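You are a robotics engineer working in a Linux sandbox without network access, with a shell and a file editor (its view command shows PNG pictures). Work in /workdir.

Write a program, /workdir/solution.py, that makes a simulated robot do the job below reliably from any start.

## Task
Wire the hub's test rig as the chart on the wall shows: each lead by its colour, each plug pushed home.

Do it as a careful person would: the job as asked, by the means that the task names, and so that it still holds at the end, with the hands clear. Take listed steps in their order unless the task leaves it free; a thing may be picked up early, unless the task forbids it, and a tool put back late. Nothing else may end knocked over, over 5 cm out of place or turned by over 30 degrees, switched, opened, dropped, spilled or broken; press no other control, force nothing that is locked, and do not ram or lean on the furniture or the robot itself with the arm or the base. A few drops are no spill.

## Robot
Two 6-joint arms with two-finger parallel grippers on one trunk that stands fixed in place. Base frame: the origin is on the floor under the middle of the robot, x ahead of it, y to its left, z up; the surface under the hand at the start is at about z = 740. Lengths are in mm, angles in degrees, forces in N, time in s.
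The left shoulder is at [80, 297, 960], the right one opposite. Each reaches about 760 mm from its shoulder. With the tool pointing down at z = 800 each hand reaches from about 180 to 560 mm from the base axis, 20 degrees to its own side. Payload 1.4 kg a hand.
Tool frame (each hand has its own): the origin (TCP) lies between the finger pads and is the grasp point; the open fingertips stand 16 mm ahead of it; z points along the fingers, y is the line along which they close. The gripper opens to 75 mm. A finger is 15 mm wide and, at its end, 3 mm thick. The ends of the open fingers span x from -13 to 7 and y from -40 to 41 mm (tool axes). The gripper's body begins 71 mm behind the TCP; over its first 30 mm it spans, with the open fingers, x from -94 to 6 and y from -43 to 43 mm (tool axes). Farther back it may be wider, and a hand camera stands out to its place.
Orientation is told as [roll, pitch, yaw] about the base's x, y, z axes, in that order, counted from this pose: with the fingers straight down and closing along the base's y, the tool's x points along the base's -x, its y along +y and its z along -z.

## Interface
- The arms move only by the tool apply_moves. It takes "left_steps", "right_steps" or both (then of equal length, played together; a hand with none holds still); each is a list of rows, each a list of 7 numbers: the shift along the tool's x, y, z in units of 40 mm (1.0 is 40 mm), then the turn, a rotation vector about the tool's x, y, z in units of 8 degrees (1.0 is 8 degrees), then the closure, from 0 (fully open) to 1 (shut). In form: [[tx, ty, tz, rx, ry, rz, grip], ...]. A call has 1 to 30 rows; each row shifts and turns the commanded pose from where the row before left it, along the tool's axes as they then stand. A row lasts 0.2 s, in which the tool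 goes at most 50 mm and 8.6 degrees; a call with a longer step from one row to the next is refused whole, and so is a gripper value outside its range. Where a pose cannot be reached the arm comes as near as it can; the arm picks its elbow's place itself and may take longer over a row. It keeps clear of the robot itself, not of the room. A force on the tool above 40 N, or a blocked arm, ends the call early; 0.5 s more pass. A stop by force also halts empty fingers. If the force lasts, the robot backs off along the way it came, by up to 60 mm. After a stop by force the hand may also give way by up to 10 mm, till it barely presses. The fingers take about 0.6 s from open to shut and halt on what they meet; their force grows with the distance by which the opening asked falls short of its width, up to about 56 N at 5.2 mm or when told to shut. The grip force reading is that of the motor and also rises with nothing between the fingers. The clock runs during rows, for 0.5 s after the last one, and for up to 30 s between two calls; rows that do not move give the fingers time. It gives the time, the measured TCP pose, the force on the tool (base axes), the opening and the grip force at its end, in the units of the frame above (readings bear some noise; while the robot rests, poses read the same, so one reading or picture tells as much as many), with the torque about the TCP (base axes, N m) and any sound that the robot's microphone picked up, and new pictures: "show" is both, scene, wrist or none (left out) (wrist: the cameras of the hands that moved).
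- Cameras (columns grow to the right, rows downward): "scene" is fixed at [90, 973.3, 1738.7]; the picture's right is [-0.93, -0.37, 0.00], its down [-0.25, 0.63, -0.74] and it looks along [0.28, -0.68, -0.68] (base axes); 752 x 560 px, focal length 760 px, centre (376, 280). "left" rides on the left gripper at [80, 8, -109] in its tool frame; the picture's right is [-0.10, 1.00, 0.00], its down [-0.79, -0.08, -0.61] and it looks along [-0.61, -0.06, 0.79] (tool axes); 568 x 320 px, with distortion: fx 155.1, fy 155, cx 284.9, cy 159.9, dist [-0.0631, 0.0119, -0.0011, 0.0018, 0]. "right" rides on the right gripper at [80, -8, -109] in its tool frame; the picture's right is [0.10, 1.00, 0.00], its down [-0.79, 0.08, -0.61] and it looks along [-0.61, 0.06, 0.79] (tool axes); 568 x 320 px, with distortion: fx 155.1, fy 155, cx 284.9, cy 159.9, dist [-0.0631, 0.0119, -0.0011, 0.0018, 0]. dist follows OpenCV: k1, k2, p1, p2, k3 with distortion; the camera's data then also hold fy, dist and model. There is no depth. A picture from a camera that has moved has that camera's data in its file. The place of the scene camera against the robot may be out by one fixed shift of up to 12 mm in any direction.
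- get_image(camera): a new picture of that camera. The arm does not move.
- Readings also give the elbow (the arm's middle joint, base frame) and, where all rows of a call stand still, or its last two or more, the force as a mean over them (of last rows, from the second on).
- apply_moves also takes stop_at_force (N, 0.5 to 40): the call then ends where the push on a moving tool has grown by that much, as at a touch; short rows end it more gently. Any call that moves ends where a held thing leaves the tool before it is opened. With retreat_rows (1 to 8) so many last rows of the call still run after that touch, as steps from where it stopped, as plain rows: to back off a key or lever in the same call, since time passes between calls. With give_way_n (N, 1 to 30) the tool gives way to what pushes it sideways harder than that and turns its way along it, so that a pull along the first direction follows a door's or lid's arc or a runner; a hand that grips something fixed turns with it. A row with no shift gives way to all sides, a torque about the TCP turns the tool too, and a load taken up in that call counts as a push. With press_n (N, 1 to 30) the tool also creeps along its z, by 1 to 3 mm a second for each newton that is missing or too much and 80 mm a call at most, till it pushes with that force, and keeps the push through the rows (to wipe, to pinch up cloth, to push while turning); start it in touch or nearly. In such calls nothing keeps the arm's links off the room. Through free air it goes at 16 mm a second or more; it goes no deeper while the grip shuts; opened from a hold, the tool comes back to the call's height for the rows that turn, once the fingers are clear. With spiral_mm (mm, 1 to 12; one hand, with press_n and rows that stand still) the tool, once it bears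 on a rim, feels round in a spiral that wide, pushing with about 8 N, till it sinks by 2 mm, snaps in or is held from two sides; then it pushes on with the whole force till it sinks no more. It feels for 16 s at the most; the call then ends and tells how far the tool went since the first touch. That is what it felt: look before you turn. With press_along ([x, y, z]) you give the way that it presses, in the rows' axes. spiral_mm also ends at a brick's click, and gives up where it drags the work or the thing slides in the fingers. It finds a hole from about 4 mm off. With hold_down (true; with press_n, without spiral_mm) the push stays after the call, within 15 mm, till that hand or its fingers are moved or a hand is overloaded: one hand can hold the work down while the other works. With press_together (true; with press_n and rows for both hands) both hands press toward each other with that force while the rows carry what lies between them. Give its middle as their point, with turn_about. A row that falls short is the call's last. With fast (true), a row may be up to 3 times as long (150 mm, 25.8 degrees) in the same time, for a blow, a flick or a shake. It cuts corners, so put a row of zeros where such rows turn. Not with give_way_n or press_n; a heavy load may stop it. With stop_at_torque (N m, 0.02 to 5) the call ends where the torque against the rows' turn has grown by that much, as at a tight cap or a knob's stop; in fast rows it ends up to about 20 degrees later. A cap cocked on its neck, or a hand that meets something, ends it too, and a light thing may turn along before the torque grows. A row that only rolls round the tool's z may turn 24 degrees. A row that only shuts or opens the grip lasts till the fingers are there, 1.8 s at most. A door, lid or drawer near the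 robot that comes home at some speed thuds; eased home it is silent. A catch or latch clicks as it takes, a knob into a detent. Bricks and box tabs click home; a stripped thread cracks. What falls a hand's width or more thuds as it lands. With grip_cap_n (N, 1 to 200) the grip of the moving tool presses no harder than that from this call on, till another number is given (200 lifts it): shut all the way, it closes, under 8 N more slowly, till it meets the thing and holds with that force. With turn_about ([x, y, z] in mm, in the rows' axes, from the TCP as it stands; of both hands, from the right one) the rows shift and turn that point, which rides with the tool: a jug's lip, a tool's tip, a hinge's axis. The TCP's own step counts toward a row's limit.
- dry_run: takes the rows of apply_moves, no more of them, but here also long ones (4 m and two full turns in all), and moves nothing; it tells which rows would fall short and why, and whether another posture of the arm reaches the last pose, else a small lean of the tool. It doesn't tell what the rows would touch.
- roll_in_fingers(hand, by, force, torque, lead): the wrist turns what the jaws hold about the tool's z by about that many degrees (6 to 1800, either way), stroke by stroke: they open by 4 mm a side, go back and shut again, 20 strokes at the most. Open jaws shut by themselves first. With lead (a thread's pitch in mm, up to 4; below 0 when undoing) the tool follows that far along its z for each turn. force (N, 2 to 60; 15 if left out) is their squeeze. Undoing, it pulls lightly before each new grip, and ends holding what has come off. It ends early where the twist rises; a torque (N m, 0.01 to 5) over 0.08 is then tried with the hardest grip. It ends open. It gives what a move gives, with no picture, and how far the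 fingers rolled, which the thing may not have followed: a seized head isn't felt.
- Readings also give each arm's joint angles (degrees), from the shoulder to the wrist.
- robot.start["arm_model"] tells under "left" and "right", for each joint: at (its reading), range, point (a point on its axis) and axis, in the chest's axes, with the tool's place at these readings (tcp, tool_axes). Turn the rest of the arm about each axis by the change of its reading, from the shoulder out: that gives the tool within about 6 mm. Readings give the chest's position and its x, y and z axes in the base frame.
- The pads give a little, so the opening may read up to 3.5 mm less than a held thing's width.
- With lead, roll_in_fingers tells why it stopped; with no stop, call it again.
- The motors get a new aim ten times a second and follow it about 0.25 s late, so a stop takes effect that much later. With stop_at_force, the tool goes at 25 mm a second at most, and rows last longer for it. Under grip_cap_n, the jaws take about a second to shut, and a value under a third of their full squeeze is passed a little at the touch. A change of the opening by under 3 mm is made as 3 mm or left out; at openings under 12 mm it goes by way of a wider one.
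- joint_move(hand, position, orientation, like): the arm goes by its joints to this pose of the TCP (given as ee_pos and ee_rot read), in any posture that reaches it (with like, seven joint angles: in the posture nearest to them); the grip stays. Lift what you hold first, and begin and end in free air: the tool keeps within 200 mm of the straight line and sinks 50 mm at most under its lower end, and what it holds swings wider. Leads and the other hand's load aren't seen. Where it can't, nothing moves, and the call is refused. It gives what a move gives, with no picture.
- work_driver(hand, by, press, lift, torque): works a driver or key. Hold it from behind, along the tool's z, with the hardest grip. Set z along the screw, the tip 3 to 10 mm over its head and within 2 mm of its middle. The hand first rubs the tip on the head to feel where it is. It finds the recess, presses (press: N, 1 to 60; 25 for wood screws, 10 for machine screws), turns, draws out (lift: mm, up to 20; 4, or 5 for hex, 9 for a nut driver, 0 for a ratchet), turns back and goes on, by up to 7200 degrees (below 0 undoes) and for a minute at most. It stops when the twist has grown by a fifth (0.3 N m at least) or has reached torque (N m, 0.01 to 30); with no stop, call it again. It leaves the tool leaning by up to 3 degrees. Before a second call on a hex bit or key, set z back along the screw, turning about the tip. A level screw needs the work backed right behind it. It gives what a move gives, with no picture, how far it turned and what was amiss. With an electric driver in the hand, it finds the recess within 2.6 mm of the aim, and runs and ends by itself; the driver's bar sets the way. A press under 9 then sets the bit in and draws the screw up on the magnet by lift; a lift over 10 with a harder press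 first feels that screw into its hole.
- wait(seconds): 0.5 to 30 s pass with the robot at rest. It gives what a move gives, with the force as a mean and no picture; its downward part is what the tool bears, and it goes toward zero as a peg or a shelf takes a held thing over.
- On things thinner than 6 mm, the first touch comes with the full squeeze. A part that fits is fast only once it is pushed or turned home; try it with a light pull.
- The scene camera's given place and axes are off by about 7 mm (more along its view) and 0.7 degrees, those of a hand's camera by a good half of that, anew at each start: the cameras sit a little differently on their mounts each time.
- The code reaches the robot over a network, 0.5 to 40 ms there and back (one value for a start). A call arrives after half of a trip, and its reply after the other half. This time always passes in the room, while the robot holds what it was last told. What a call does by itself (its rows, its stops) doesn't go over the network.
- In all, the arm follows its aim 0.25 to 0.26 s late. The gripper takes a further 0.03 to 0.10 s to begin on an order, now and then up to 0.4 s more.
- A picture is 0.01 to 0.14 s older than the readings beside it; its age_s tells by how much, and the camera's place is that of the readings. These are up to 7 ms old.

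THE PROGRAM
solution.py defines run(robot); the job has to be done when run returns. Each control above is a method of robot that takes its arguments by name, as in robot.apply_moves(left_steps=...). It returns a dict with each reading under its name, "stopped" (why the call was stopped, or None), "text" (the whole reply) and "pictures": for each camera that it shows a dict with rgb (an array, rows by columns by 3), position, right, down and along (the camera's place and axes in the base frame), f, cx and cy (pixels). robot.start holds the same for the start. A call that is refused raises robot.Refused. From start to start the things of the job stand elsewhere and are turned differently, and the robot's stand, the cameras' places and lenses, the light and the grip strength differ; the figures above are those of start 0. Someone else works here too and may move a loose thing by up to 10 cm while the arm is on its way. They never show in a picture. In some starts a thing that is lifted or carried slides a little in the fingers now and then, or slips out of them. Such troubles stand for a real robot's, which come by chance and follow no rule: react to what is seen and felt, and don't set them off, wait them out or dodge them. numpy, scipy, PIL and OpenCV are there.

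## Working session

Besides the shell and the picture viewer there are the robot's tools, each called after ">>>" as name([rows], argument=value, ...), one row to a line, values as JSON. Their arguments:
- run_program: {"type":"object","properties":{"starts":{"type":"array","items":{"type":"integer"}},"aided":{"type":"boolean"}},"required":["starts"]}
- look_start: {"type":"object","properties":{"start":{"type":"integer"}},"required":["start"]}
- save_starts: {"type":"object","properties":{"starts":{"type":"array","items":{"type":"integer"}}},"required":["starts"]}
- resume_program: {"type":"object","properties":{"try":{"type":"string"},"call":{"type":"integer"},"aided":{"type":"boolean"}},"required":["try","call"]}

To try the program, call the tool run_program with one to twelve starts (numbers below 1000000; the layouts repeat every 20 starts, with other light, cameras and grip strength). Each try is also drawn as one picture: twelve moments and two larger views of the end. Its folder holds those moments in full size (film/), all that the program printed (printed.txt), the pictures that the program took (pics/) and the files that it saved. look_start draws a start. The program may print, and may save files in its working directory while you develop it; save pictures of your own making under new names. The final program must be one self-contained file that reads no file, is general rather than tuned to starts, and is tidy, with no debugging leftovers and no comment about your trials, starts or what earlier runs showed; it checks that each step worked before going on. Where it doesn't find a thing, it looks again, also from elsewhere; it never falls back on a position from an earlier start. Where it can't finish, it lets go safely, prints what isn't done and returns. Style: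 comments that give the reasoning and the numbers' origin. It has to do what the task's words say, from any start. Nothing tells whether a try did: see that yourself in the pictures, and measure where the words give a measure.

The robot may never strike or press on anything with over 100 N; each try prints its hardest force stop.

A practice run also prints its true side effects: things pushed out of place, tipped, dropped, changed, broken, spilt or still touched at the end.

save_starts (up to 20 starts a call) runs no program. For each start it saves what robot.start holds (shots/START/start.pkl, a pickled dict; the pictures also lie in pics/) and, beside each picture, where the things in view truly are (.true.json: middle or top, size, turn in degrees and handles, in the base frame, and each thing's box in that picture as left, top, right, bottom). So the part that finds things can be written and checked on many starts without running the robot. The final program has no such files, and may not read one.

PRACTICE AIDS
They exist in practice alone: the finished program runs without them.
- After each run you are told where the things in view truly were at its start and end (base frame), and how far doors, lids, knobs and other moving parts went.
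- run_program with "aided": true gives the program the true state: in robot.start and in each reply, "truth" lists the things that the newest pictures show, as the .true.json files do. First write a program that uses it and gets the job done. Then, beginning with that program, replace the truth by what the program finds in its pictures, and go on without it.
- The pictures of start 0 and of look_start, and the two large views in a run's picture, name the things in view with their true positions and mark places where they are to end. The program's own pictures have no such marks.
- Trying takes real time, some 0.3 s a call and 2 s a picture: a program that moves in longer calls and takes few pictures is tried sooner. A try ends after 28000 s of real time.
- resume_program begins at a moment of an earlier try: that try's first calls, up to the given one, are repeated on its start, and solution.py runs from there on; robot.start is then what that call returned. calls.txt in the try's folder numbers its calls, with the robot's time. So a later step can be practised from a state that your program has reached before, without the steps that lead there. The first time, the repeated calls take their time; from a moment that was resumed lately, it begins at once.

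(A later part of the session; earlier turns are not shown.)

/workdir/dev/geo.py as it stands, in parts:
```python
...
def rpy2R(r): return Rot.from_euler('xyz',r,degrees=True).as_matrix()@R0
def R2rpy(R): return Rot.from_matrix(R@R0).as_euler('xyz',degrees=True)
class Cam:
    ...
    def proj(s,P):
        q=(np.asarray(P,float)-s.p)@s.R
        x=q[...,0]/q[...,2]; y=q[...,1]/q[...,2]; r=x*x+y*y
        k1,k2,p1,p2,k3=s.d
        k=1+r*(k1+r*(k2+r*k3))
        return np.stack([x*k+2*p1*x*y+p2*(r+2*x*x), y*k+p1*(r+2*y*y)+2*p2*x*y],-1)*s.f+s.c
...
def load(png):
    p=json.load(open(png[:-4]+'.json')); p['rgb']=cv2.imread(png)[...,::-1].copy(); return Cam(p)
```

```bash
cd /workdir; ls runs/003_start17 runs/003_start17/pics | grep -v json; head -c 3500 runs/003_start17/printed.txt
```

```text
runs/003_start17:
calls.txt
film
film.png
pics
printed.txt
solution.py

runs/003_start17/pics:
000_left.png
000_right.png
000_scene.png
001_right.png
032_right.png
032_scene.png
033_right.png
034_right.png
035_right.png
036_right.png
038_left.png
039_left.png
040_left.png
041_left.png
041_scene.png
042_left.png
/workdir/runs/003_start17 ['.link', 'solution.py', 'printed.txt', 'pics'] True ['Refused', 'start']
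right [ 400. -290.  900.] [0, -30, 0] -> [400.3, -288.2, 903.9] [-0.3, -30.4, 0.1] [3.4, -0.6, 2.2] [2.5, 0.4, 0.0, 124.4, 24.9, 91.5, 2.0] None 2.1
time: 2.1
left_ee_pos: [264.4, 68.9, 996.5]
left_ee_rot: [-0.9, -0.3, -0.3]
left_wrist_force: [-0.6, 0.3, -0.6]
left_wrist_torque: [0.03, -0.01, 0.04]
left_opening: 74.9
left_grip_force: 0.1
left_joint angles: [42.8, 14.1, 0.0, 84.9, 80.1, 89.6, 42.5]
left_elbow: [122.0, 243.1, 1215.8]
right_ee_pos: [400.3, -288.2, 903.9]
right_ee_rot: [-0.3, -30.4, 0.1]
right_wrist_force: [3.4, -0.6, 2.2]
right_wrist_torque: [0.01, 0.12, 0.03]
right_opening: 74.9
right_grip_force: 0.1
right_joint angles: [2.5, 0.4, 0.0, 124.4, 24.9, 91.5, 2.0]
right_elbow: [82.1, -298.9, 1224.1]
right joints allow a turn about the tool's z of: [120.0, -120.0]
chest position: [0.0, -0.2, 960.2]
chest axes: [[1.0, 0.0, 0.0], [0.0, 1.0, 0.0], [0.0, 0.0, 1.0]]
dict_keys(['stopped', 'text', 'time', 'left_ee_pos', 'left_ee_rot', 'left_wrist_force', 'left_wrist_torque', 'left_opening', 'left_grip_force', 'left_joint angles', 'left_elbow', 'right_ee_pos', 'right_ee_rot', 'right_wrist_force', 'right_wrist_torque', 'right_opening', 'right_grip_force', 'right_joint angles', 'right_elbow', "right joints allow a turn about the tool's z of", 'chest position', 'chest axes', 'pictures'])
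zero [399.9, -288.9, 903.1] [-0.3, -30.3, 0.1]
zero [399.9, -288.9, 903.0] [-0.3, -30.3, 0.1]
zero [399.8, -288.9, 903.0] [-0.3, -30.3, 0.1]
y+1 [399.8, -288.9, 902.9] [-0.3, -30.2, 0.1] [0.0, 0.6, 1.5]
y+1 [399.5, -287.9, 902.9] [-0.3, -30.2, 0.2] [-0.1, 0.7, 1.8]
y+1 [399.5, -287.4, 902.9] [-0.3, -30.2, 0.3] [-1.1, -0.9, 0.2]
y+1 [399.7, -287.1, 902.8] [-0.3, -30.2, 0.3] [0.4, -0.6, 0.6]
y+1 [399.8, -286.5, 903.1] [-0.2, -30.2, 0.2] [-1.1, 0.7, -0.2]
y+1 [399.6, -285.1, 903.0] [-0.1, -30.2, 0.2] [-1.2, -1.1, 0.7]
y-1 [399.6, -285.0, 903.0] [-0.1, -30.2, 0.2] [-1.2, 0.1, 1.2]
y-1 [399.6, -285.5, 903.1] [-0.1, -30.2, 0.2] [-0.6, 0.1, 1.2]
y-1 [399.6, -286.0, 902.7] [-0.1, -30.2, 0.1] [-0.7, 0.4, 0.5]
y-1 [399.5, -286.4, 902.9] [-0.1, -30.2, 0.0] [-0.8, 0.3, 0.4]
y-1 [399.6, -287.0, 902.6] [-0.1, -30.2, 0.0] [0.2, 1.6, 1.3]
y-1 [399.4, -289.2, 902.8] [-0.2, -30.2, -0.2] [-0.6, 1.4, -0.1]
x-1 [399.5, -290.1, 902.5] [-0.2, -30.1, -0.2] [-0.7, 1.0, 0.0]
x-1 [399.5, -290.2, 902.5] [-0.2, -30.1, -0.2] [-1.4, 0.3, 0.0]
x-1 [399.1, -290.2, 900.9] [-0.3, -29.8, -0.2] [-3.6, 0.2, -0.8]
x-1 [400.0, -290.3, 900.4] [-0.3, -29.7, -0.1] [-3.8, 0.1, -0.6]
x-1 [403.1, -290.5, 901.8] [-0.3, -30.0, -0.1] [-3.2, 0.8, -1.7]
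x-1 [403.5, -290.4, 902.2] [-0.3, -30.0, -0.1] [-6.6, 1.1, -1.0]
x+1 [403.5, -290.2, 902.3] [-0.3, -30.1, -0.1] [-1.2, -0.1, -1.4]
x+1 [403.5, -290.3, 902.3] [-0.3, -30.1, -0.1] [-0.6, 0.3, -0.5]
x+1 [403.5, -290.3, 902.3] [-0.3, -30.1, -0.1] [-0.5, 0.1, -0.1]
x+1 [403.5, -290.1, 902.2] [-0.3, -30.1, -0.1] [-0.8, 0.5, 0.9]
x+1 [403.4, -290.4, 902.2] [-0.3, -30.1, -0.1] [2.1, 0.1, 0.8]
x+1 [403.2, -290.4, 902.0] [-0.3, -30.1, -0.1] [4.2, 0.6, 0.6]
right [ 470. -290.  820.] [0, -35, 0] -> [462.0, -286.7, 816.7] [0.5, -34.3, 0.0] [-6.7, -0.1, 0.6] [2.0, 20.8, 0.0, 124.3, 0.6, 90.6, 1.6] None 22.6
right [ 500. -290.  805.] [0, -35, 0] -> [503.5, -290.7, 809.8] [0.1, -35.6, 0.0] [1.8, 0.1, 0.0] [1.3, 28.4, 0.0, 115.1, 0.8, 90.6, 1.0] None 23.6
right [ 500. -110.  805.] [0, -35, 0] -> [500.0, -112.3, 804.9] [0.5, -35.4, 0.1] [-4.9, -3.1, 0.7] [26.1, 36.3, 0.0, 102
```

```bash
cd /workdir; cat > dev/mont.py <<'E'
import sys,cv2,numpy as np
# usage: mont.py out scale cols [crop x0,y0,x1,y1 | -] [flip 0/1] files...
out,sc,cols,crop,flip=sys.argv[1],float(sys.argv[2]),int(sys.argv[3]),sys.argv[4],int(sys.argv[5])
ims=[]
for f in sys.argv[6:]:
    im=cv2.imread(f)
    if crop!='-':
        x0,y0,x1,y1=map(int,crop.split(',')); im=im[y0:y1,x0:x1]
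    if flip: im=im[::-1,::-1]
    im=cv2.resize(np.ascontiguousarray(im),None,fx=sc,fy=sc,interpolation=cv2.INTER_CUBIC if sc>=1 else cv2.INTER_AREA)
    cv2.putText(im,f.split('/')[-1][:-4],(3,12),0,0.45,(0,255,255),1)
    ims.append(im)
h=max(i.shape[0] for i in ims); w=max(i.shape[1] for i in ims)
ims=[cv2.copyMakeBorder(i,0,h-i.shape[0],0,w-i.shape[1],0) for i in ims]
while len(ims)%cols: ims.append(np.zeros_like(ims[0]))
cv2.imwrite(out,np.vstack([np.hstack(ims[i:i+cols]) for i in range(0,len(ims),cols)]))
E
P=runs/003_start17/pics; python3 dev/mont.py dev/a.png 1.5 2 - 1 $P/001_right.png $P/033_right.png $P/035_right.png $P/036_right.png $P/039_left.png $P/041_left.png
```

```text
(no output)
```

View /workdir/dev/a.png

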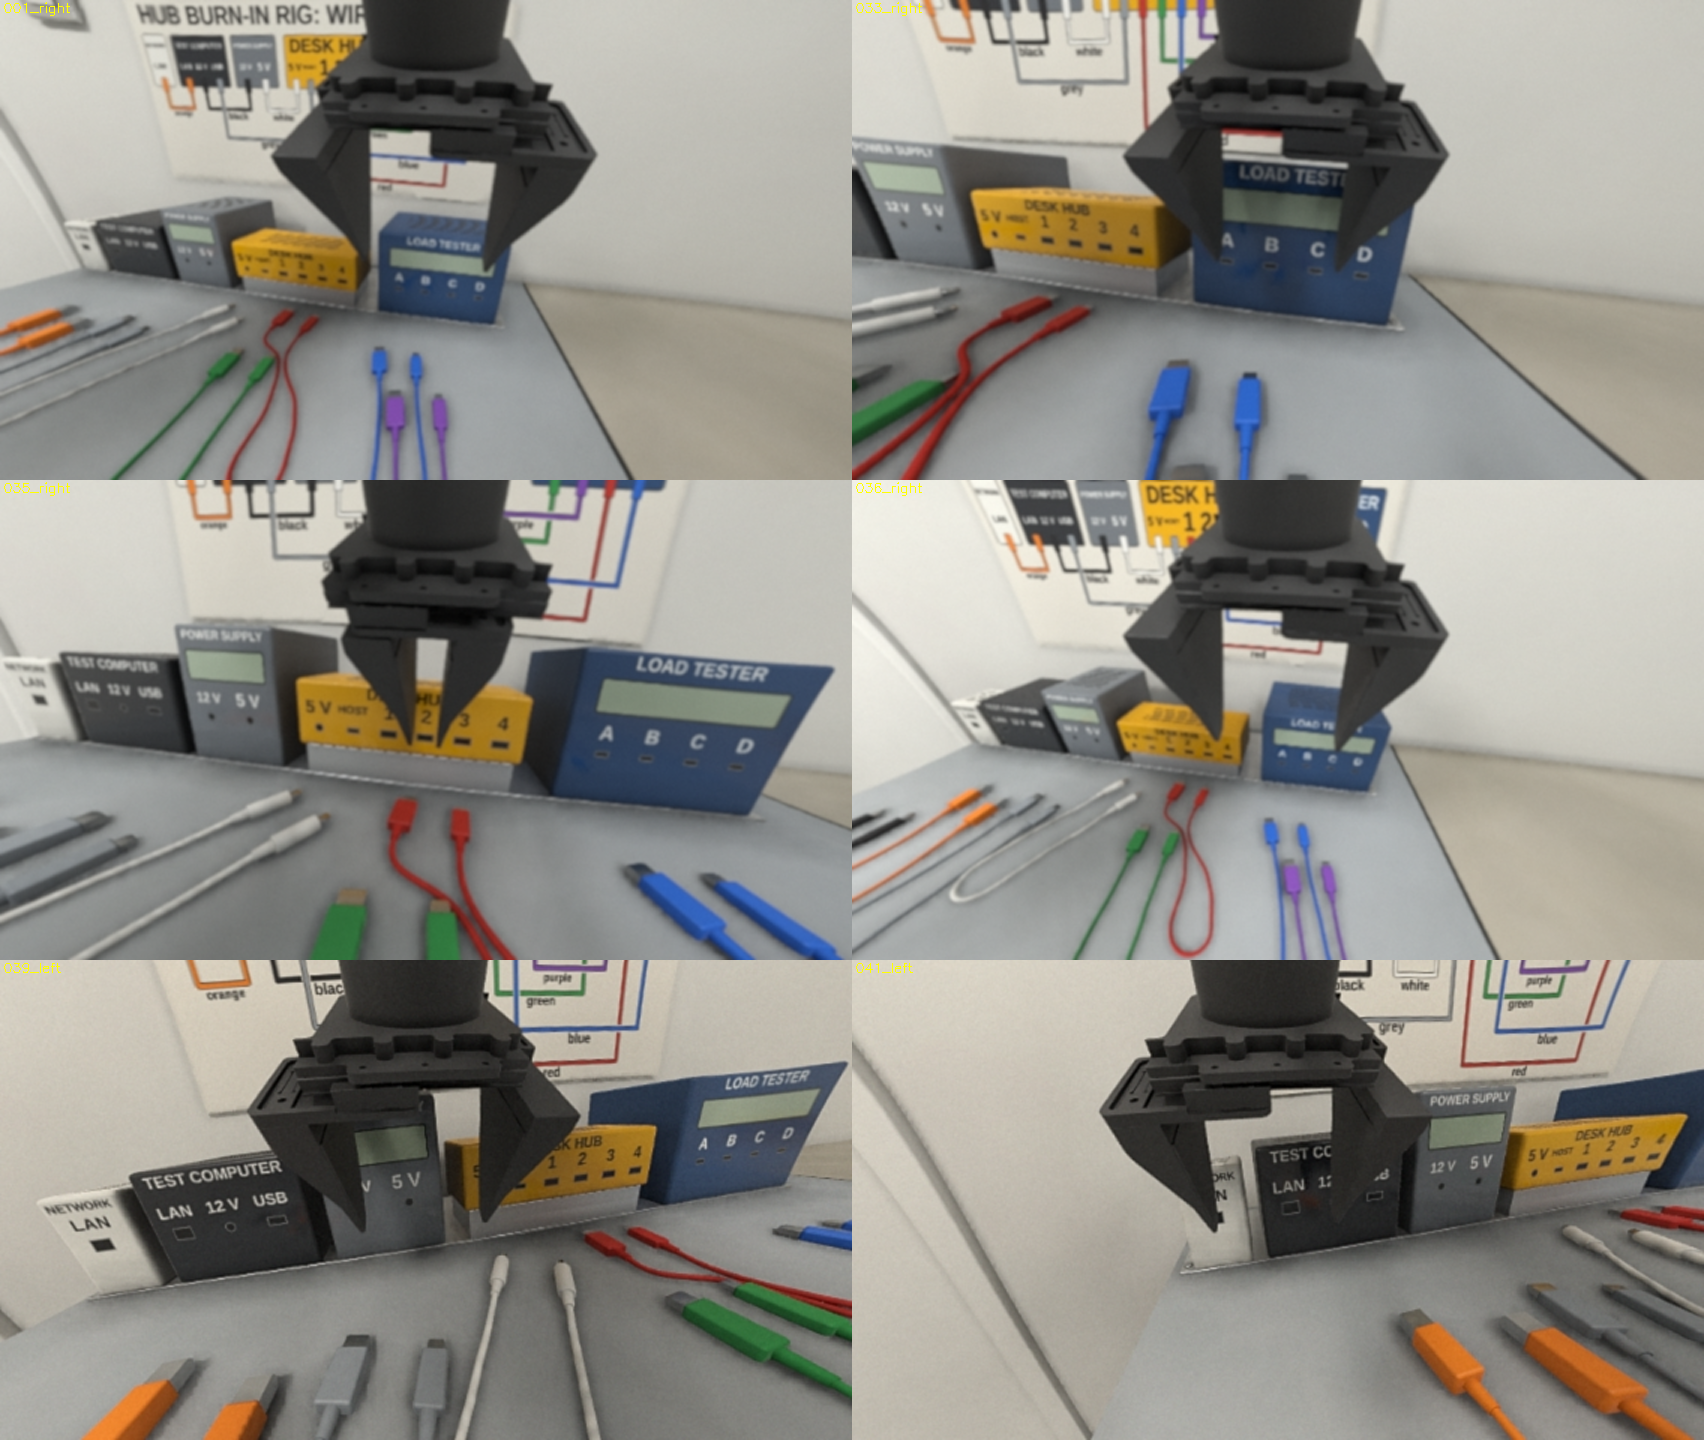

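```bash
cd /workdir; cat > dev/drv.py <<'E'
import numpy as np, pickle, time
from geo import *
class Rec:
    """records all calls"""
    def __init__(s,robot):
        s.robot=robot; s.log=[('start',{},robot.start,None)]; s.r=robot.start
        s.cmd={h:(np.array(s.r[h+'_ee_pos']),rpy2R(s.r[h+'_ee_rot'])) for h in ('left','right')}
        s.g={'left':0,'right':0}
    def call(s,name,**kw):
        r=getattr(s.robot,name)(**kw)
        s.log.append((name,kw,r,dict(s.cmd)))
        if 'time' in r: s.r=r
        return r
    def save(s): pickle.dump(s.log,open('log.pkl','wb'))
    def pose(s,h): return np.array(s.r[h+'_ee_pos']), rpy2R(s.r[h+'_ee_rot'])
    def jm(s,h,p,rpy):
        s.cmd[h]=(np.array(p,float),rpy2R(rpy))
        return s.call('joint_move',hand=h,position=list(map(float,p)),orientation=list(map(float,rpy)))
    def rows(s,h,p,Rb,g,step=30,n=1):
        p0,Ra=s.cmd[h]; p=np.array(p,float)
        rv=Rot.from_matrix(Ra.T@Rb).as_rotvec(degrees=True)
        n=int(max(n,np.ceil(np.linalg.norm(p-p0)/step),np.ceil(np.linalg.norm(rv)/7)))
        rows=[];R=Ra
        for i in range(n):
            rows.append([*map(float,R.T@(p-p0)/n/40),*map(float,rv/n/8),g]); R=R@Rot.from_rotvec(rv/n,degrees=True).as_matrix()
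        s.cmd[h]=(p,Rb); return rows
    def go(s,h,p,rpy,g=None,step=30,n=1,hold=0,quiet=False,**kw):
        if g is not None: s.g[h]=g
        Rb=rpy2R(rpy) if np.ndim(rpy)==1 else rpy
        rows=s.rows(h,p,Rb,s.g[h],step,n)+[[0,0,0,0,0,0,s.g[h]]]*hold
        r=s.call('apply_moves',**{h+'_steps':rows},**kw)
        if not quiet: s.say(h)
        return r
    def say(s,h,tag=''):
        r=s.r; print(len(s.log)-1,tag,h[0],np.round(s.cmd[h][0],1),np.round(R2rpy(s.cmd[h][1]),1),'->',r[h+'_ee_pos'],r[h+'_ee_rot'],'F',r[h+'_wrist_force'],'o',r[h+'_opening'],r['stopped'],r.get('sound',''))
class Kin:
    def __init__(s,start,h):
        m=start['arm_model'][h]; s.ix=[0,1,3,4,5,6]
        s.at=np.array(m['at'])[s.ix]; s.pt=np.array(m['point'])[s.ix]+start['chest position']; s.ax=np.array(m['axis'])[s.ix]
        s.ax/=np.linalg.norm(s.ax,axis=1)[:,None]
        s.tcp=np.array(m['tcp'])+start['chest position']; s.R=Rot.from_matrix(np.array(m['tool_axes']).T).as_matrix()
    def fk(s,q):
        R=np.eye(3); t=np.zeros(3); ax=[];pt=[]
        for i in range(6):
            ax.append(R@s.ax[i]); pt.append(R@s.pt[i]+t)
            Q=Rot.from_rotvec(s.ax[i]*np.radians(q[i]-s.at[i])).as_matrix()
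            t=t+R@(s.pt[i]-Q@s.pt[i]); R=R@Q
        p=R@s.tcp+t; ax=np.array(ax)
        return p,R@s.R,np.vstack([np.cross(ax,p-np.array(pt)).T,ax.T])
    def ik(s,p,R,q):
        q=np.array(q,float)
        for _ in range(15):
            a,B,J=s.fk(q); e=np.r_[p-a,Rot.from_matrix(R@B.T).as_rotvec()]
            q+=np.degrees(np.linalg.solve(J,e))
            if np.abs(e).max()<1e-5: break
        return q
E
cat > solution.py <<'E'
import sys; sys.path.insert(0,'/workdir/dev')
from drv import *
def run(robot):
    d=Rec(robot); rng=np.random.default_rng(int(robot.start['left_ee_pos'][0]*10)+int(robot.start['pictures']['left']['rgb'].sum()%1000))
    try:
        d.jm('left',[330,300,950],[0,-20,0]); d.say('left')
        d.jm('right',[400,-290,900],[0,-30,0]); d.say('right')
        for h,ys in (('right',np.linspace(-380,0,22)),('left',np.linspace(300,-100,22))):
            for y in ys:
                d.go(h,[rng.uniform(450,505),y,rng.uniform(795,835)],[rng.uniform(-8,8),rng.uniform(-42,-28),rng.uniform(-15,15)],g=1,hold=2,show='wrist',quiet=True)
            for i in range(30):
                p,R=d.cmd[h]
                d.go(h,p+rng.normal(0,2,3),R@Rot.from_rotvec(rng.normal(0,.7,3),degrees=True).as_matrix(),hold=2,quiet=True,**({'show':'wrist'} if i%2 else {}))
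            d.go(h,[330,-330 if h=='right' else 330,950],[0,-20,0],show='both')
    finally: d.save()
E
```

```text
(no output)
```

>>> run_program(starts=[17,37,57], aided=true)

```text
start 17: the program ran to its end; ended at 140 s after 108 calls; force stops 0; side effects: none; picture: runs/004_start17/film.png
truly, at the start (base frame, mm): black test lead middle [291.0, 236.0, 742.0]; black round plug middle [385.0, 255.0, 745.0], turned -91.0 degrees; black round plug middle [384.0, 215.0, 745.0], turned -91.0 degrees; orange test lead middle [332.0, 163.0, 742.0]; orange network plug middle [435.0, 179.0, 746.0], turned -88.0 degrees; orange network plug middle [418.0, 131.0, 746.0], turned -92.0 degrees; grey test lead middle [327.0, 98.0, 742.0]; grey wide plug middle [437.0, 94.0, 744.0], turned -101.0 degrees; grey narrow plug middle [428.0, 55.0, 743.0], turned -106.0 degrees; white test lead middle [398.0, 28.0, 742.0]; white round plug middle [490.0, -3.0, 745.0], turned -122.0 degrees; white round plug middle [469.0, -37.0, 745.0], turned -121.0 degrees; green test lead middle [313.0, -117.0, 742.0]; green wide plug middle [419.0, -87.0, 744.0], turned -84.0 degrees; green narrow plug middle [422.0, -127.0, 743.0], turned -84.0 degrees; red test lead middle [405.0, -155.0, 742.0]
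truly, at the end (base frame, mm): black test lead middle [291.0, 236.0, 742.0]; black round plug middle [385.0, 255.0, 745.0], turned -91.0 degrees; black round plug middle [384.0, 215.0, 745.0], turned -91.0 degrees; orange test lead middle [332.0, 163.0, 742.0]; orange network plug middle [435.0, 179.0, 746.0], turned -88.0 degrees; orange network plug middle [418.0, 131.0, 746.0], turned -92.0 degrees; grey test lead middle [327.0, 98.0, 742.0]; grey wide plug middle [437.0, 94.0, 744.0], turned -101.0 degrees; grey narrow plug middle [428.0, 55.0, 743.0], turned -106.0 degrees; white test lead middle [398.0, 28.0, 742.0]; white round plug middle [490.0, -3.0, 745.0], turned -122.0 degrees; white round plug middle [469.0, -37.0, 745.0], turned -121.0 degrees; green test lead middle [313.0, -117.0, 742.0]; green wide plug middle [419.0, -87.0, 744.0], turned -84.0 degrees; green narrow plug middle [422.0, -127.0, 743.0], turned -84.0 degrees; red test lead middle [405.0, -155.0, 742.0]
1  l [330. 300. 950.] [  0. -20.   0.] -> [330.9, 299.3, 949.7] [-0.1, -19.3, 0.0] F [4.3, -0.7, 1.6] o 74.9 None 
2  r [ 400. -290.  900.] [  0. -30.   0.] -> [402.3, -289.0, 900.3] [0.3, -29.9, -0.3] F [4.7, 0.5, 1.0] o 74.9 None 
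55  r [ 330. -330.  950.] [  0. -20.   0.] -> [329.3, -329.1, 945.0] [-0.2, -19.4, 0.0] F [2.9, 2.1, -0.4] o 0.0 None 
108  l [330. 330. 950.] [  0. -20.   0.] -> [330.1, 331.7, 941.9] [0.1, -19.4, 0.2] F [-3.9, -2.1, -2.8] o 0.0 None

start 37: the program ran to its end; ended at 138 s after 108 calls; force stops 0; side effects: none; picture: runs/004_start37/film.png
truly, at the start (base frame, mm): black test lead middle [291.0, 236.0, 742.0]; black round plug middle [385.0, 255.0, 745.0], turned -91.0 degrees; black round plug middle [384.0, 215.0, 745.0], turned -91.0 degrees; orange test lead middle [332.0, 163.0, 742.0]; orange network plug middle [435.0, 179.0, 746.0], turned -88.0 degrees; orange network plug middle [418.0, 131.0, 746.0], turned -92.0 degrees; grey test lead middle [327.0, 98.0, 742.0]; grey wide plug middle [437.0, 94.0, 744.0], turned -101.0 degrees; grey narrow plug middle [428.0, 55.0, 743.0], turned -106.0 degrees; white test lead middle [398.0, 28.0, 742.0]; white round plug middle [490.0, -3.0, 745.0], turned -122.0 degrees; white round plug middle [469.0, -37.0, 745.0], turned -121.0 degrees; green test lead middle [313.0, -117.0, 742.0]; green wide plug middle [419.0, -87.0, 744.0], turned -84.0 degrees; green narrow plug middle [422.0, -127.0, 743.0], turned -84.0 degrees; red test lead middle [405.0, -155.0, 742.0]
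truly, at the end (base frame, mm): black test lead middle [291.0, 236.0, 742.0]; black round plug middle [385.0, 255.0, 745.0], turned -91.0 degrees; black round plug middle [384.0, 215.0, 745.0], turned -91.0 degrees; orange test lead middle [332.0, 163.0, 742.0]; orange network plug middle [435.0, 179.0, 746.0], turned -88.0 degrees; orange network plug middle [418.0, 131.0, 746.0], turned -92.0 degrees; grey test lead middle [327.0, 98.0, 742.0]; grey wide plug middle [437.0, 94.0, 744.0], turned -101.0 degrees; grey narrow plug middle [428.0, 55.0, 743.0], turned -106.0 degrees; white test lead middle [398.0, 28.0, 742.0]; white round plug middle [490.0, -3.0, 745.0], turned -122.0 degrees; white round plug middle [469.0, -37.0, 745.0], turned -121.0 degrees; green test lead middle [313.0, -117.0, 742.0]; green wide plug middle [419.0, -87.0, 744.0], turned -84.0 degrees; green narrow plug middle [422.0, -127.0, 743.0], turned -84.0 degrees; red test lead middle [405.0, -155.0, 742.0]
1  l [330. 300. 950.] [  0. -20.   0.] -> [330.9, 299.6, 950.0] [0.3, -19.4, 0.1] F [5.8, -1.2, 2.0] o 75.1 None 
2  r [ 400. -290.  900.] [  0. -30.   0.] -> [401.8, -287.7, 899.0] [0.5, -29.7, -0.3] F [5.5, -0.1, 1.1] o 75.1 None 
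55  r [ 330. -330.  950.] [  0. -20.   0.] -> [330.3, -328.2, 948.2] [-0.2, -20.1, -0.2] F [-1.0, 3.1, -2.0] o 0.0 None 
108  l [330. 330. 950.] [  0. -20.   0.] -> [356.7, 375.4, 886.2] [-4.1, -25.3, -5.6] F [0.8, -0.2, -0.9] o 0.0 None

start 57: the program ran to its end; ended at 143 s after 108 calls; force stops 0; side effects: none; picture: runs/004_start57/film.png
truly, at the start (base frame, mm): black test lead middle [291.0, 236.0, 742.0]; black round plug middle [385.0, 255.0, 745.0], turned -91.0 degrees; black round plug middle [384.0, 215.0, 745.0], turned -91.0 degrees; orange test lead middle [332.0, 163.0, 742.0]; orange network plug middle [435.0, 179.0, 746.0], turned -88.0 degrees; orange network plug middle [418.0, 131.0, 746.0], turned -92.0 degrees; grey test lead middle [327.0, 98.0, 742.0]; grey wide plug middle [437.0, 94.0, 744.0], turned -101.0 degrees; grey narrow plug middle [428.0, 55.0, 743.0], turned -106.0 degrees; white test lead middle [398.0, 28.0, 742.0]; white round plug middle [490.0, -3.0, 745.0], turned -122.0 degrees; white round plug middle [469.0, -37.0, 745.0], turned -121.0 degrees; green test lead middle [313.0, -117.0, 742.0]; green wide plug middle [419.0, -87.0, 744.0], turned -84.0 degrees; green narrow plug middle [422.0, -127.0, 743.0], turned -84.0 degrees; red test lead middle [405.0, -155.0, 742.0]
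truly, at the end (base frame, mm): black test lead middle [291.0, 236.0, 742.0]; black round plug middle [385.0, 255.0, 745.0], turned -91.0 degrees; black round plug middle [384.0, 215.0, 745.0], turned -91.0 degrees; orange test lead middle [332.0, 163.0, 742.0]; orange network plug middle [435.0, 179.0, 746.0], turned -88.0 degrees; orange network plug middle [418.0, 131.0, 746.0], turned -92.0 degrees; grey test lead middle [327.0, 98.0, 742.0]; grey wide plug middle [437.0, 94.0, 744.0], turned -101.0 degrees; grey narrow plug middle [428.0, 55.0, 743.0], turned -106.0 degrees; white test lead middle [398.0, 28.0, 742.0]; white round plug middle [490.0, -3.0, 745.0], turned -122.0 degrees; white round plug middle [469.0, -37.0, 745.0], turned -121.0 degrees; green test lead middle [313.0, -117.0, 742.0]; green wide plug middle [419.0, -87.0, 744.0], turned -84.0 degrees; green narrow plug middle [422.0, -127.0, 743.0], turned -84.0 degrees; red test lead middle [405.0, -155.0, 742.0]
1  l [330. 300. 950.] [  0. -20.   0.] -> [331.3, 301.6, 950.7] [0.2, -19.5, -0.2] F [3.6, 0.9, 1.7] o 75.0 None 
2  r [ 400. -290.  900.] [  0. -30.   0.] -> [403.1, -288.4, 899.9] [0.6, -29.6, -0.6] F [5.1, 0.2, 1.0] o 75.0 None 
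55  r [ 330. -330.  950.] [  0. -20.   0.] -> [328.3, -331.2, 943.7] [-0.5, -18.6, -0.2] F [0.6, 2.8, -2.3] o 0.0 None 
108  l [330. 330. 950.] [  0. -20.   0.] -> [327.9, 330.8, 943.0] [0.1, -19.4, 0.1] F [0.3, -1.5, -1.6] o 0.0 None
```

```bash
ls /workdir/runs
```

```text
002_start17
003_start17
004_start17
004_start37
004_start57
```

```bash
cd /workdir; cat > dev/sid.py <<'E'
import sys; sys.path.insert(0,'dev')
from drv import *
np.set_printoptions(precision=2,suppress=True,linewidth=170)
for run in sys.argv[1:]:
    L=pickle.load(open(f'runs/{run}/log.pkl','rb'))
    for h in ('right','left'):
        K=Kin(L[0][2],h); E=[];T=[];FE=[];D=[];qp=None
        for i,(n,kw,r,cmd) in enumerate(L[1:]):
            if h+'_steps' not in kw: continue
            q=np.array(r[h+'_joint angles'])[K.ix]; p,R,J=K.fk(q)
            pm,Rm=np.array(r[h+'_ee_pos']),rpy2R(r[h+'_ee_rot'])
            FE.append(np.r_[p-pm,Rot.from_matrix(R@Rm.T).as_rotvec(degrees=True)])
            qc=K.ik(*cmd[h],q); qm=K.ik(pm,Rm,q)
            tau=J.T@np.r_[np.array(r[h+'_wrist_force'])/1000,r[h+'_wrist_torque']]
            if np.linalg.norm(pm-cmd[h][0])>15:
                if not D: print(i+1,r['text'][:300],r[h+'_joint angles']); D.append(1)
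                continue
            E.append(qc-qm);T.append(tau)
        E=np.array(E);T=np.array(T)
        print(run,h,'fk err',np.abs(FE).max(0))
        print(' err mean',E.mean(0),'sd',E.std(0),'max',np.abs(E).max(0)); print(' tau mean',T.mean(0),'sd',T.std(0))
        print(' Kp',np.array([np.polyfit(np.radians(E[:,j]),T[:,j],1)[0] for j in range(6)]),'corr',np.array([np.corrcoef(E[:,j],T[:,j])[0,1] for j in range(6)]))
E
python3 dev/sid.py 004_start17 004_start37 004_start57
```

```text
004_start17 right fk err [0.76 0.74 1.13 0.11 0.13 0.14]
 err mean [ 0.11  0.23 -0.27  0.09  0.07  0.05] sd [0.26 0.72 0.6  0.59 0.42 0.4 ] max [0.59 1.45 1.49 1.48 0.93 0.67]
 tau mean [-0.11  0.05  0.26  0.18  0.05 -0.02] sd [0.35 0.41 0.88 0.57 0.14 0.08]
 Kp [-29.5   -2.77 -62.58  24.57   3.39  -6.73] corr [-0.38 -0.08 -0.74  0.45  0.18 -0.6 ]
004_start17 left fk err [0.59 0.83 1.03 0.12 0.1  0.12]
 err mean [ 0.03  0.54 -0.45  0.16  0.18  0.04] sd [0.17 0.75 0.63 0.69 0.41 0.37] max [0.36 1.99 2.4  1.92 0.89 0.73]
 tau mean [-0.24  0.29  0.62  0.49  0.07 -0.08] sd [0.58 0.52 1.02 0.85 0.21 0.15]
 Kp [  2.12   6.3  -40.42  32.27   4.92  -7.22] corr [ 0.01  0.16 -0.43  0.46  0.17 -0.31]
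004_start37 right fk err [0.7  0.67 0.76 0.1  0.15 0.11]
 err mean [-0.04 -0.18 -0.2   0.02 -0.01 -0.1 ] sd [0.24 0.82 0.68 0.56 0.38 0.39] max [0.54 1.62 1.54 1.18 0.78 0.78]
 tau mean [ 0.07  0.15  0.03 -0.05 -0.05  0.02] sd [0.39 0.56 1.19 0.87 0.15 0.12]
 Kp [-35.99  18.46 -84.83  52.18   3.89  -6.8 ] corr [-0.39  0.47 -0.85  0.58  0.18 -0.37]
78 time: 103.3
left_ee_pos: [482.3, -87.7, 810.8]
left_ee_rot: [5.3, -31.7, 1.3]
left_wrist_force: [3.4, -4.8, 0.1]
left_mean force: [4.29, -5.32, -1.1]
left_wrist_torque: [0.0, 0.06, -0.04]
left_opening: 0.0
left_grip_force: 40.0
left_joint angles: [47.3, 75.2, 0.0, 24.5, 62.2, 116.9, 45.7]
left_elbow [47.3, 75.2, 0.0, 24.5, 62.2, 116.9, 45.7]
004_start37 left fk err [0.7  0.85 0.56 0.09 0.11 0.13]
 err mean [  -0.04  141.8  -296.76  156.68    0.05    1.2 ] sd [   0.33  578.46 1222.46  645.68    0.38    2.67] max [   0.85 2907.55 6170.74 3270.95    0.77    6.75]
 tau mean [-0.09  0.21  0.65  0.52  0.05 -0.06] sd [0.32 0.42 0.76 0.59 0.12 0.08]
 Kp [-15.98  -0.01   0.01  -0.01  -4.11  -0.71] corr [-0.28 -0.24  0.2  -0.14 -0.22 -0.4 ]
004_start57 right fk err [0.65 0.72 1.04 0.07 0.12 0.12]
 err mean [ 0.    0.39 -0.23  0.    0.01  0.06] sd [0.2  0.58 0.57 0.57 0.4  0.4 ] max [0.42 1.07 1.12 1.22 0.81 0.72]
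 tau mean [-0.01  0.1   0.44  0.33  0.02 -0.04] sd [0.36 0.44 0.86 0.57 0.14 0.09]
 Kp [-41.52   3.55 -71.64  37.56   2.49  -8.42] corr [-0.41  0.08 -0.82  0.66  0.13 -0.67]
004_start57 left fk err [0.56 0.74 0.86 0.11 0.12 0.15]
 err mean [ 0.04  0.09 -0.4   0.05 -0.01 -0.05] sd [0.2  0.79 0.51 0.67 0.44 0.37] max [0.37 1.45 1.36 1.48 0.77 0.65]
 tau mean [-0.01  0.18  0.25  0.14  0.   -0.01] sd [0.4  0.53 0.99 0.73 0.16 0.1 ]
 Kp [-46.71  -3.08 -80.46  31.49   5.14  -4.65] corr [-0.41 -0.08 -0.73  0.5   0.26 -0.3 ]
```

```bash
cd /workdir; cat > dev/sid2.py <<'E'
import sys; sys.path.insert(0,'dev')
from drv import *
np.set_printoptions(precision=2,suppress=True,linewidth=190)
for run in sys.argv[1:]:
    L=pickle.load(open(f'runs/{run}/log.pkl','rb'))
    for h in ('right','left'):
        K=Kin(L[0][2],h); A=[];B=[];E=[];Q=[];C=[]
        for i,(n,kw,r,cmd) in enumerate(L[1:]):
            if h+'_steps' not in kw or h+'_mean force' not in r: continue
            q=np.array(r[h+'_joint angles'])[K.ix]; p,R,J=K.fk(q)
            pm,Rm=np.array(r[h+'_ee_pos']),rpy2R(r[h+'_ee_rot'])
            if np.linalg.norm(pm-cmd[h][0])>15: break
            qc=K.ik(*cmd[h],q); qm=K.ik(pm,Rm,q); J[:3]/=1000
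            E.append(qc-qm);Q.append(qm);C.append(qc)
            A.append(np.linalg.inv(J).T*np.radians(qc-qm)); B.append(np.r_[r[h+'_mean force'],r[h+'_wrist_torque']])
        A=np.array(A);B=np.array(B)
        for sl in (slice(0,3),slice(3,6)):
            a=A[:,sl].reshape(-1,6);b=B[:,sl].ravel(); k=np.linalg.lstsq(a,b,rcond=None)[0]
            print(run,h,k,'rms',b.std().round(3),(b-a@k).std().round(3))
        if run==sys.argv[1] and h=='right':
            for j in range(16,44): print(C[j]-C[j-1],Q[j]-Q[j-1],E[j],B[j])
E
python3 dev/sid2.py 004_start17 004_start57
```

```text
004_start17 right [-26.59 -42.11 -31.86   0.42 -10.2    3.1 ] rms 2.347 1.124
004_start17 right [ 2.67 -0.29  0.48 -1.67 -2.69 -3.59] rms 0.038 0.027
[  3.59   8.61 -15.42  12.06  12.08  14.84] [  3.32   7.36 -15.88  11.44  11.32  14.05] [ 0.25  0.85 -0.43  0.12  0.69  0.53] [-4.27 -3.13  0.2   0.04 -0.06  0.04]
[  6.    -7.41  22.06 -22.11   3.15   1.35] [  5.91  -5.44  21.01 -21.7    3.3    1.65] [ 0.35 -1.12  0.62 -0.29  0.55  0.23] [ 4.16  2.62 -1.8  -0.01  0.03  0.07]
[ -0.3    2.68 -15.64  17.54  -2.4   -0.4 ] [ -0.14   0.8  -14.13  16.65  -1.68  -0.16] [ 0.19  0.76 -0.89  0.6  -0.17 -0.01] [-4.86 -3.66  0.13  0.01 -0.04 -0.02]
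[  0.59   1.84   9.02 -20.33  -6.12 -14.48] [  0.54   1.99   7.28 -18.82  -5.68 -14.21] [ 0.25  0.61  0.85 -0.91 -0.61 -0.29] [ 0.81  0.16  1.35 -0.02  0.01 -0.05]
[ 0.62  4.38 -7.3   2.77 -0.71 -3.11] [ 0.34  4.58 -6.57  2.08 -1.11 -3.17] [ 0.53  0.41  0.12 -0.21 -0.21 -0.23] [-3.81 -3.13  0.45  0.02 -0.05 -0.05]
[ 2.08  1.4  -7.56  6.16  3.04 -2.68] [ 2.35  1.13 -7.    4.92  2.42 -2.6 ] [ 0.27  0.69 -0.44  1.02  0.41 -0.31] [-3.22 -3.33  0.83  0.09 -0.04 -0.01]
[-0.1   0.19 -0.4   1.61  0.73  1.09] [-0.03  0.37 -0.8   2.42  0.67  0.38] [ 0.2   0.51 -0.04  0.21  0.47  0.4 ] [-2.03 -1.6   0.49  0.02  0.01  0.02]
[ 0.1   0.85 -1.39  1.    0.16  0.54] [ 0.04  0.14 -0.19  0.18  0.05  0.37] [ 0.26  1.21 -1.24  1.03  0.58  0.57] [-4.38 -3.72  0.82 -0.03 -0.02  0.03]
[ 0.27 -0.72  1.33 -1.39  0.22 -0.72] [ 0.11 -0.02 -0.01 -0.09  0.29 -0.1 ] [ 0.42  0.51  0.09 -0.27  0.5  -0.05] [-0.19 -0.9   0.32  0.02  0.07  0.03]
[-0.17  0.78 -0.6   0.21 -0.29  0.8 ] [-0.03  0.48 -0.24  0.17 -0.06  0.09] [ 0.28  0.81 -0.27 -0.24  0.27  0.66] [-3.6  -2.34  0.92 -0.03  0.02  0.02]
[ 0.09  0.55 -0.63  0.53 -0.05 -0.34] [ 0.06  0.68 -0.36  0.15  0.06  0.02] [ 0.32  0.68 -0.55  0.15  0.15  0.3 ] [-4.3  -3.69  0.76  0.   -0.02  0.  ]
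[ 0.07 -0.26  0.04 -0.1   1.53  0.04] [ 0.1  -0.03 -0.5   0.27  1.39  0.09] [ 0.3   0.45 -0.01 -0.22  0.29  0.25] [-2.57 -2.3   0.59  0.01  0.03  0.02]
[ 0.25 -0.28 -0.39  1.02  0.86  0.65] [ 0.22 -0.01 -0.44  0.82  0.67  0.28] [ 0.33  0.18  0.04 -0.02  0.48  0.62] [-1.74 -2.31  0.61  0.02  0.01  0.03]
[ 0.17  0.32 -0.57  0.4   0.04  0.13] [ 0.13  0.04 -0.03  0.03  0.08  0.11] [ 0.36  0.46 -0.5   0.35  0.44  0.63] [-1.53 -2.6   0.36 -0.06 -0.01  0.06]
[ 0.24  0.13 -0.03  0.25  0.17 -0.46] [ 0.25  0.02  0.03 -0.    0.12  0.05] [ 0.35  0.56 -0.56  0.61  0.48  0.11] [-3.52 -3.67  0.36  0.08 -0.02  0.02]
[-0.2   0.34 -1.08  1.09 -0.32  0.04] [-0.01  0.02 -0.15  0.22 -0.04  0.02] [ 0.16  0.88 -1.49  1.48  0.2   0.14] [-3.01 -3.1  -0.13  0.05  0.    0.  ]
[ 0.4   0.67 -1.44  1.96  0.32  0.9 ] [ 0.29  0.5  -1.8   2.41  0.2   0.61] [ 0.28  1.05 -1.13  1.02  0.33  0.43] [-4.48 -3.94  0.72  0.02 -0.05  0.07]
[-0.39 -0.42  0.94 -1.38 -0.43 -0.21] [-0.27  0.1  -0.25 -0.06 -0.23 -0.04] [ 0.16  0.54  0.06 -0.3   0.13  0.27] [ 0.55  0.67  0.64 -0.03  0.06  0.  ]
[-0.42 -0.26  1.38 -2.4  -1.56  0.15] [-0.12  0.01  1.12 -2.29 -1.29  0.25] [-0.13  0.27  0.31 -0.41 -0.14  0.17] [ 2.55  2.62  0.48 -0.05  0.02 -0.01]
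[-0.22 -0.22  0.28 -0.05 -0.76 -0.35] [-0.08 -0.03  0.17 -0.02 -0.56 -0.18] [-0.27  0.08  0.43 -0.43 -0.34 -0.  ] [ 1.23  1.77  0.05 -0.05 -0.03 -0.01]
[ 0.25  0.23  0.72 -1.67  0.24  0.46] [ 0.08 -0.    0.79 -1.54  0.07  0.37] [-0.1   0.31  0.36 -0.56 -0.16  0.09] [ 2.33  1.65  0.53 -0.07  0.02  0.01]
[ 0.15  0.39 -1.11  0.9   0.27  0.65] [ 0.02  0.04 -0.04  0.11 -0.02  0.28] [ 0.03  0.66 -0.71  0.23  0.14  0.46] [-3.3  -3.14  0.48 -0.04 -0.02  0.01]
[-0.29  0.65 -1.12  0.79 -0.99  1.06] [-0.07  0.23 -0.65  0.28 -0.55  1.05] [-0.19  1.07 -1.17  0.74 -0.3   0.47] [-5.62 -4.55  0.84  0.03 -0.02  0.01]
[-0.22  1.09 -1.52  1.02  0.16 -0.99] [-0.01  1.2  -1.49  0.9   0.08 -0.05] [-0.41  0.97 -1.21  0.86 -0.23 -0.47] [-5.63 -4.09  0.24  0.02 -0.02 -0.01]
[-0.01 -0.13 -0.3   1.01 -1.4   0.11] [-0.05  0.11 -0.98  1.42 -1.11 -0.09] [-0.37  0.73 -0.53  0.45 -0.52 -0.27] [-3.31 -2.26  0.46  0.01 -0.02 -0.02]
[-0.75 -0.41  1.3  -2.1  -2.35 -1.46] [-0.81  0.05  0.24 -1.32 -2.37 -1.19] [-0.31  0.27  0.53 -0.33 -0.5  -0.53] [ 2.02  2.12  0.88 -0.05  0.02 -0.04]
[ 0.48  0.72 -1.53  1.12  0.51 -0.15] [ 0.25  0.21 -0.3   0.26  0.09 -0.15] [-0.08  0.78 -0.7   0.54 -0.09 -0.53] [-5.44 -4.21  0.74  0.06 -0.01  0.  ]
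[-0.28 -0.09  0.46 -0.56 -0.67 -0.4 ] [-0.24 -0.01  0.08 -0.21 -0.77 -0.6 ] [-0.12  0.7  -0.31  0.19  0.01 -0.34] [-2.29 -1.    1.12  0.02 -0.01 -0.05]
004_start17 left [-42.1  -55.28  13.37 -21.81   8.83   3.53] rms 3.427 2.039
004_start17 left [ 1.03 -0.83  0.65 -1.07 -2.64 -1.93] rms 0.039 0.03
004_start57 right [-43.75 -46.89 -32.11  -2.84   5.17  -8.38] rms 2.257 0.788
004_start57 right [ 3.31 -0.17  0.01 -1.4  -2.93 -2.64] rms 0.035 0.025
004_start57 left [-35.85 -48.16 -18.58 -10.83  -4.4    0.32] rms 2.879 1.462
004_start57 left [ 3.88 -0.51  0.55 -1.69 -3.43 -1.88] rms 0.04 0.028
```

```bash
cd /workdir; cat > dev/data.py <<'E'
import sys; sys.path.insert(0,'/workdir/dev')
from drv import *
np.set_printoptions(precision=2,suppress=True,linewidth=190)
def shots(run,cams=('left','right'),skip0=True):
    out=[]
    for i,(n,kw,r,cmd) in enumerate(pickle.load(open(f'/workdir/runs/{run}/log.pkl','rb'))):
        if i==0 and skip0: continue
        for c,p in r.get('pictures',{}).items():
            if c in cams:
                k=Cam(p); k.name=c; k.i=i; k.r=r; k.run=run; out.append(k)
    return out
def rect(c,X,ys,zs,interp=cv2.INTER_CUBIC,img=None):
    Y,Z=np.meshgrid(ys,zs); uv=c.proj(np.stack([np.full_like(Y,X),Y,Z],-1)).astype(np.float32)
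    return cv2.remap(c.rgb if img is None else img,uv[...,0],uv[...,1],interp)
def save(name,rgb): cv2.imwrite('/workdir/dev/'+name+'.png',np.clip(rgb,0,255).astype(np.uint8)[...,::-1])
E
python3 -c "
from dev.data import *
S=shots('004_start57')
ys=np.arange(320,-420,-.45); zs=np.arange(880,720,-.45)
save('a',np.vstack([rect(S[i],545,ys,zs) for i in (6,14,50,55)]))
print([(i,S[i].name,S[i].p) for i in (6,14,50,55)])
"
```

```text
[(6, 'right', array([ 374.9, -244.8,  846.4])), (14, 'right', array([ 345.4, -138.6,  856.1])), (50, 'left', array([359.9,  84.6, 866.7])), (55, 'left', array([340.7, -11.9, 869.1]))]
```

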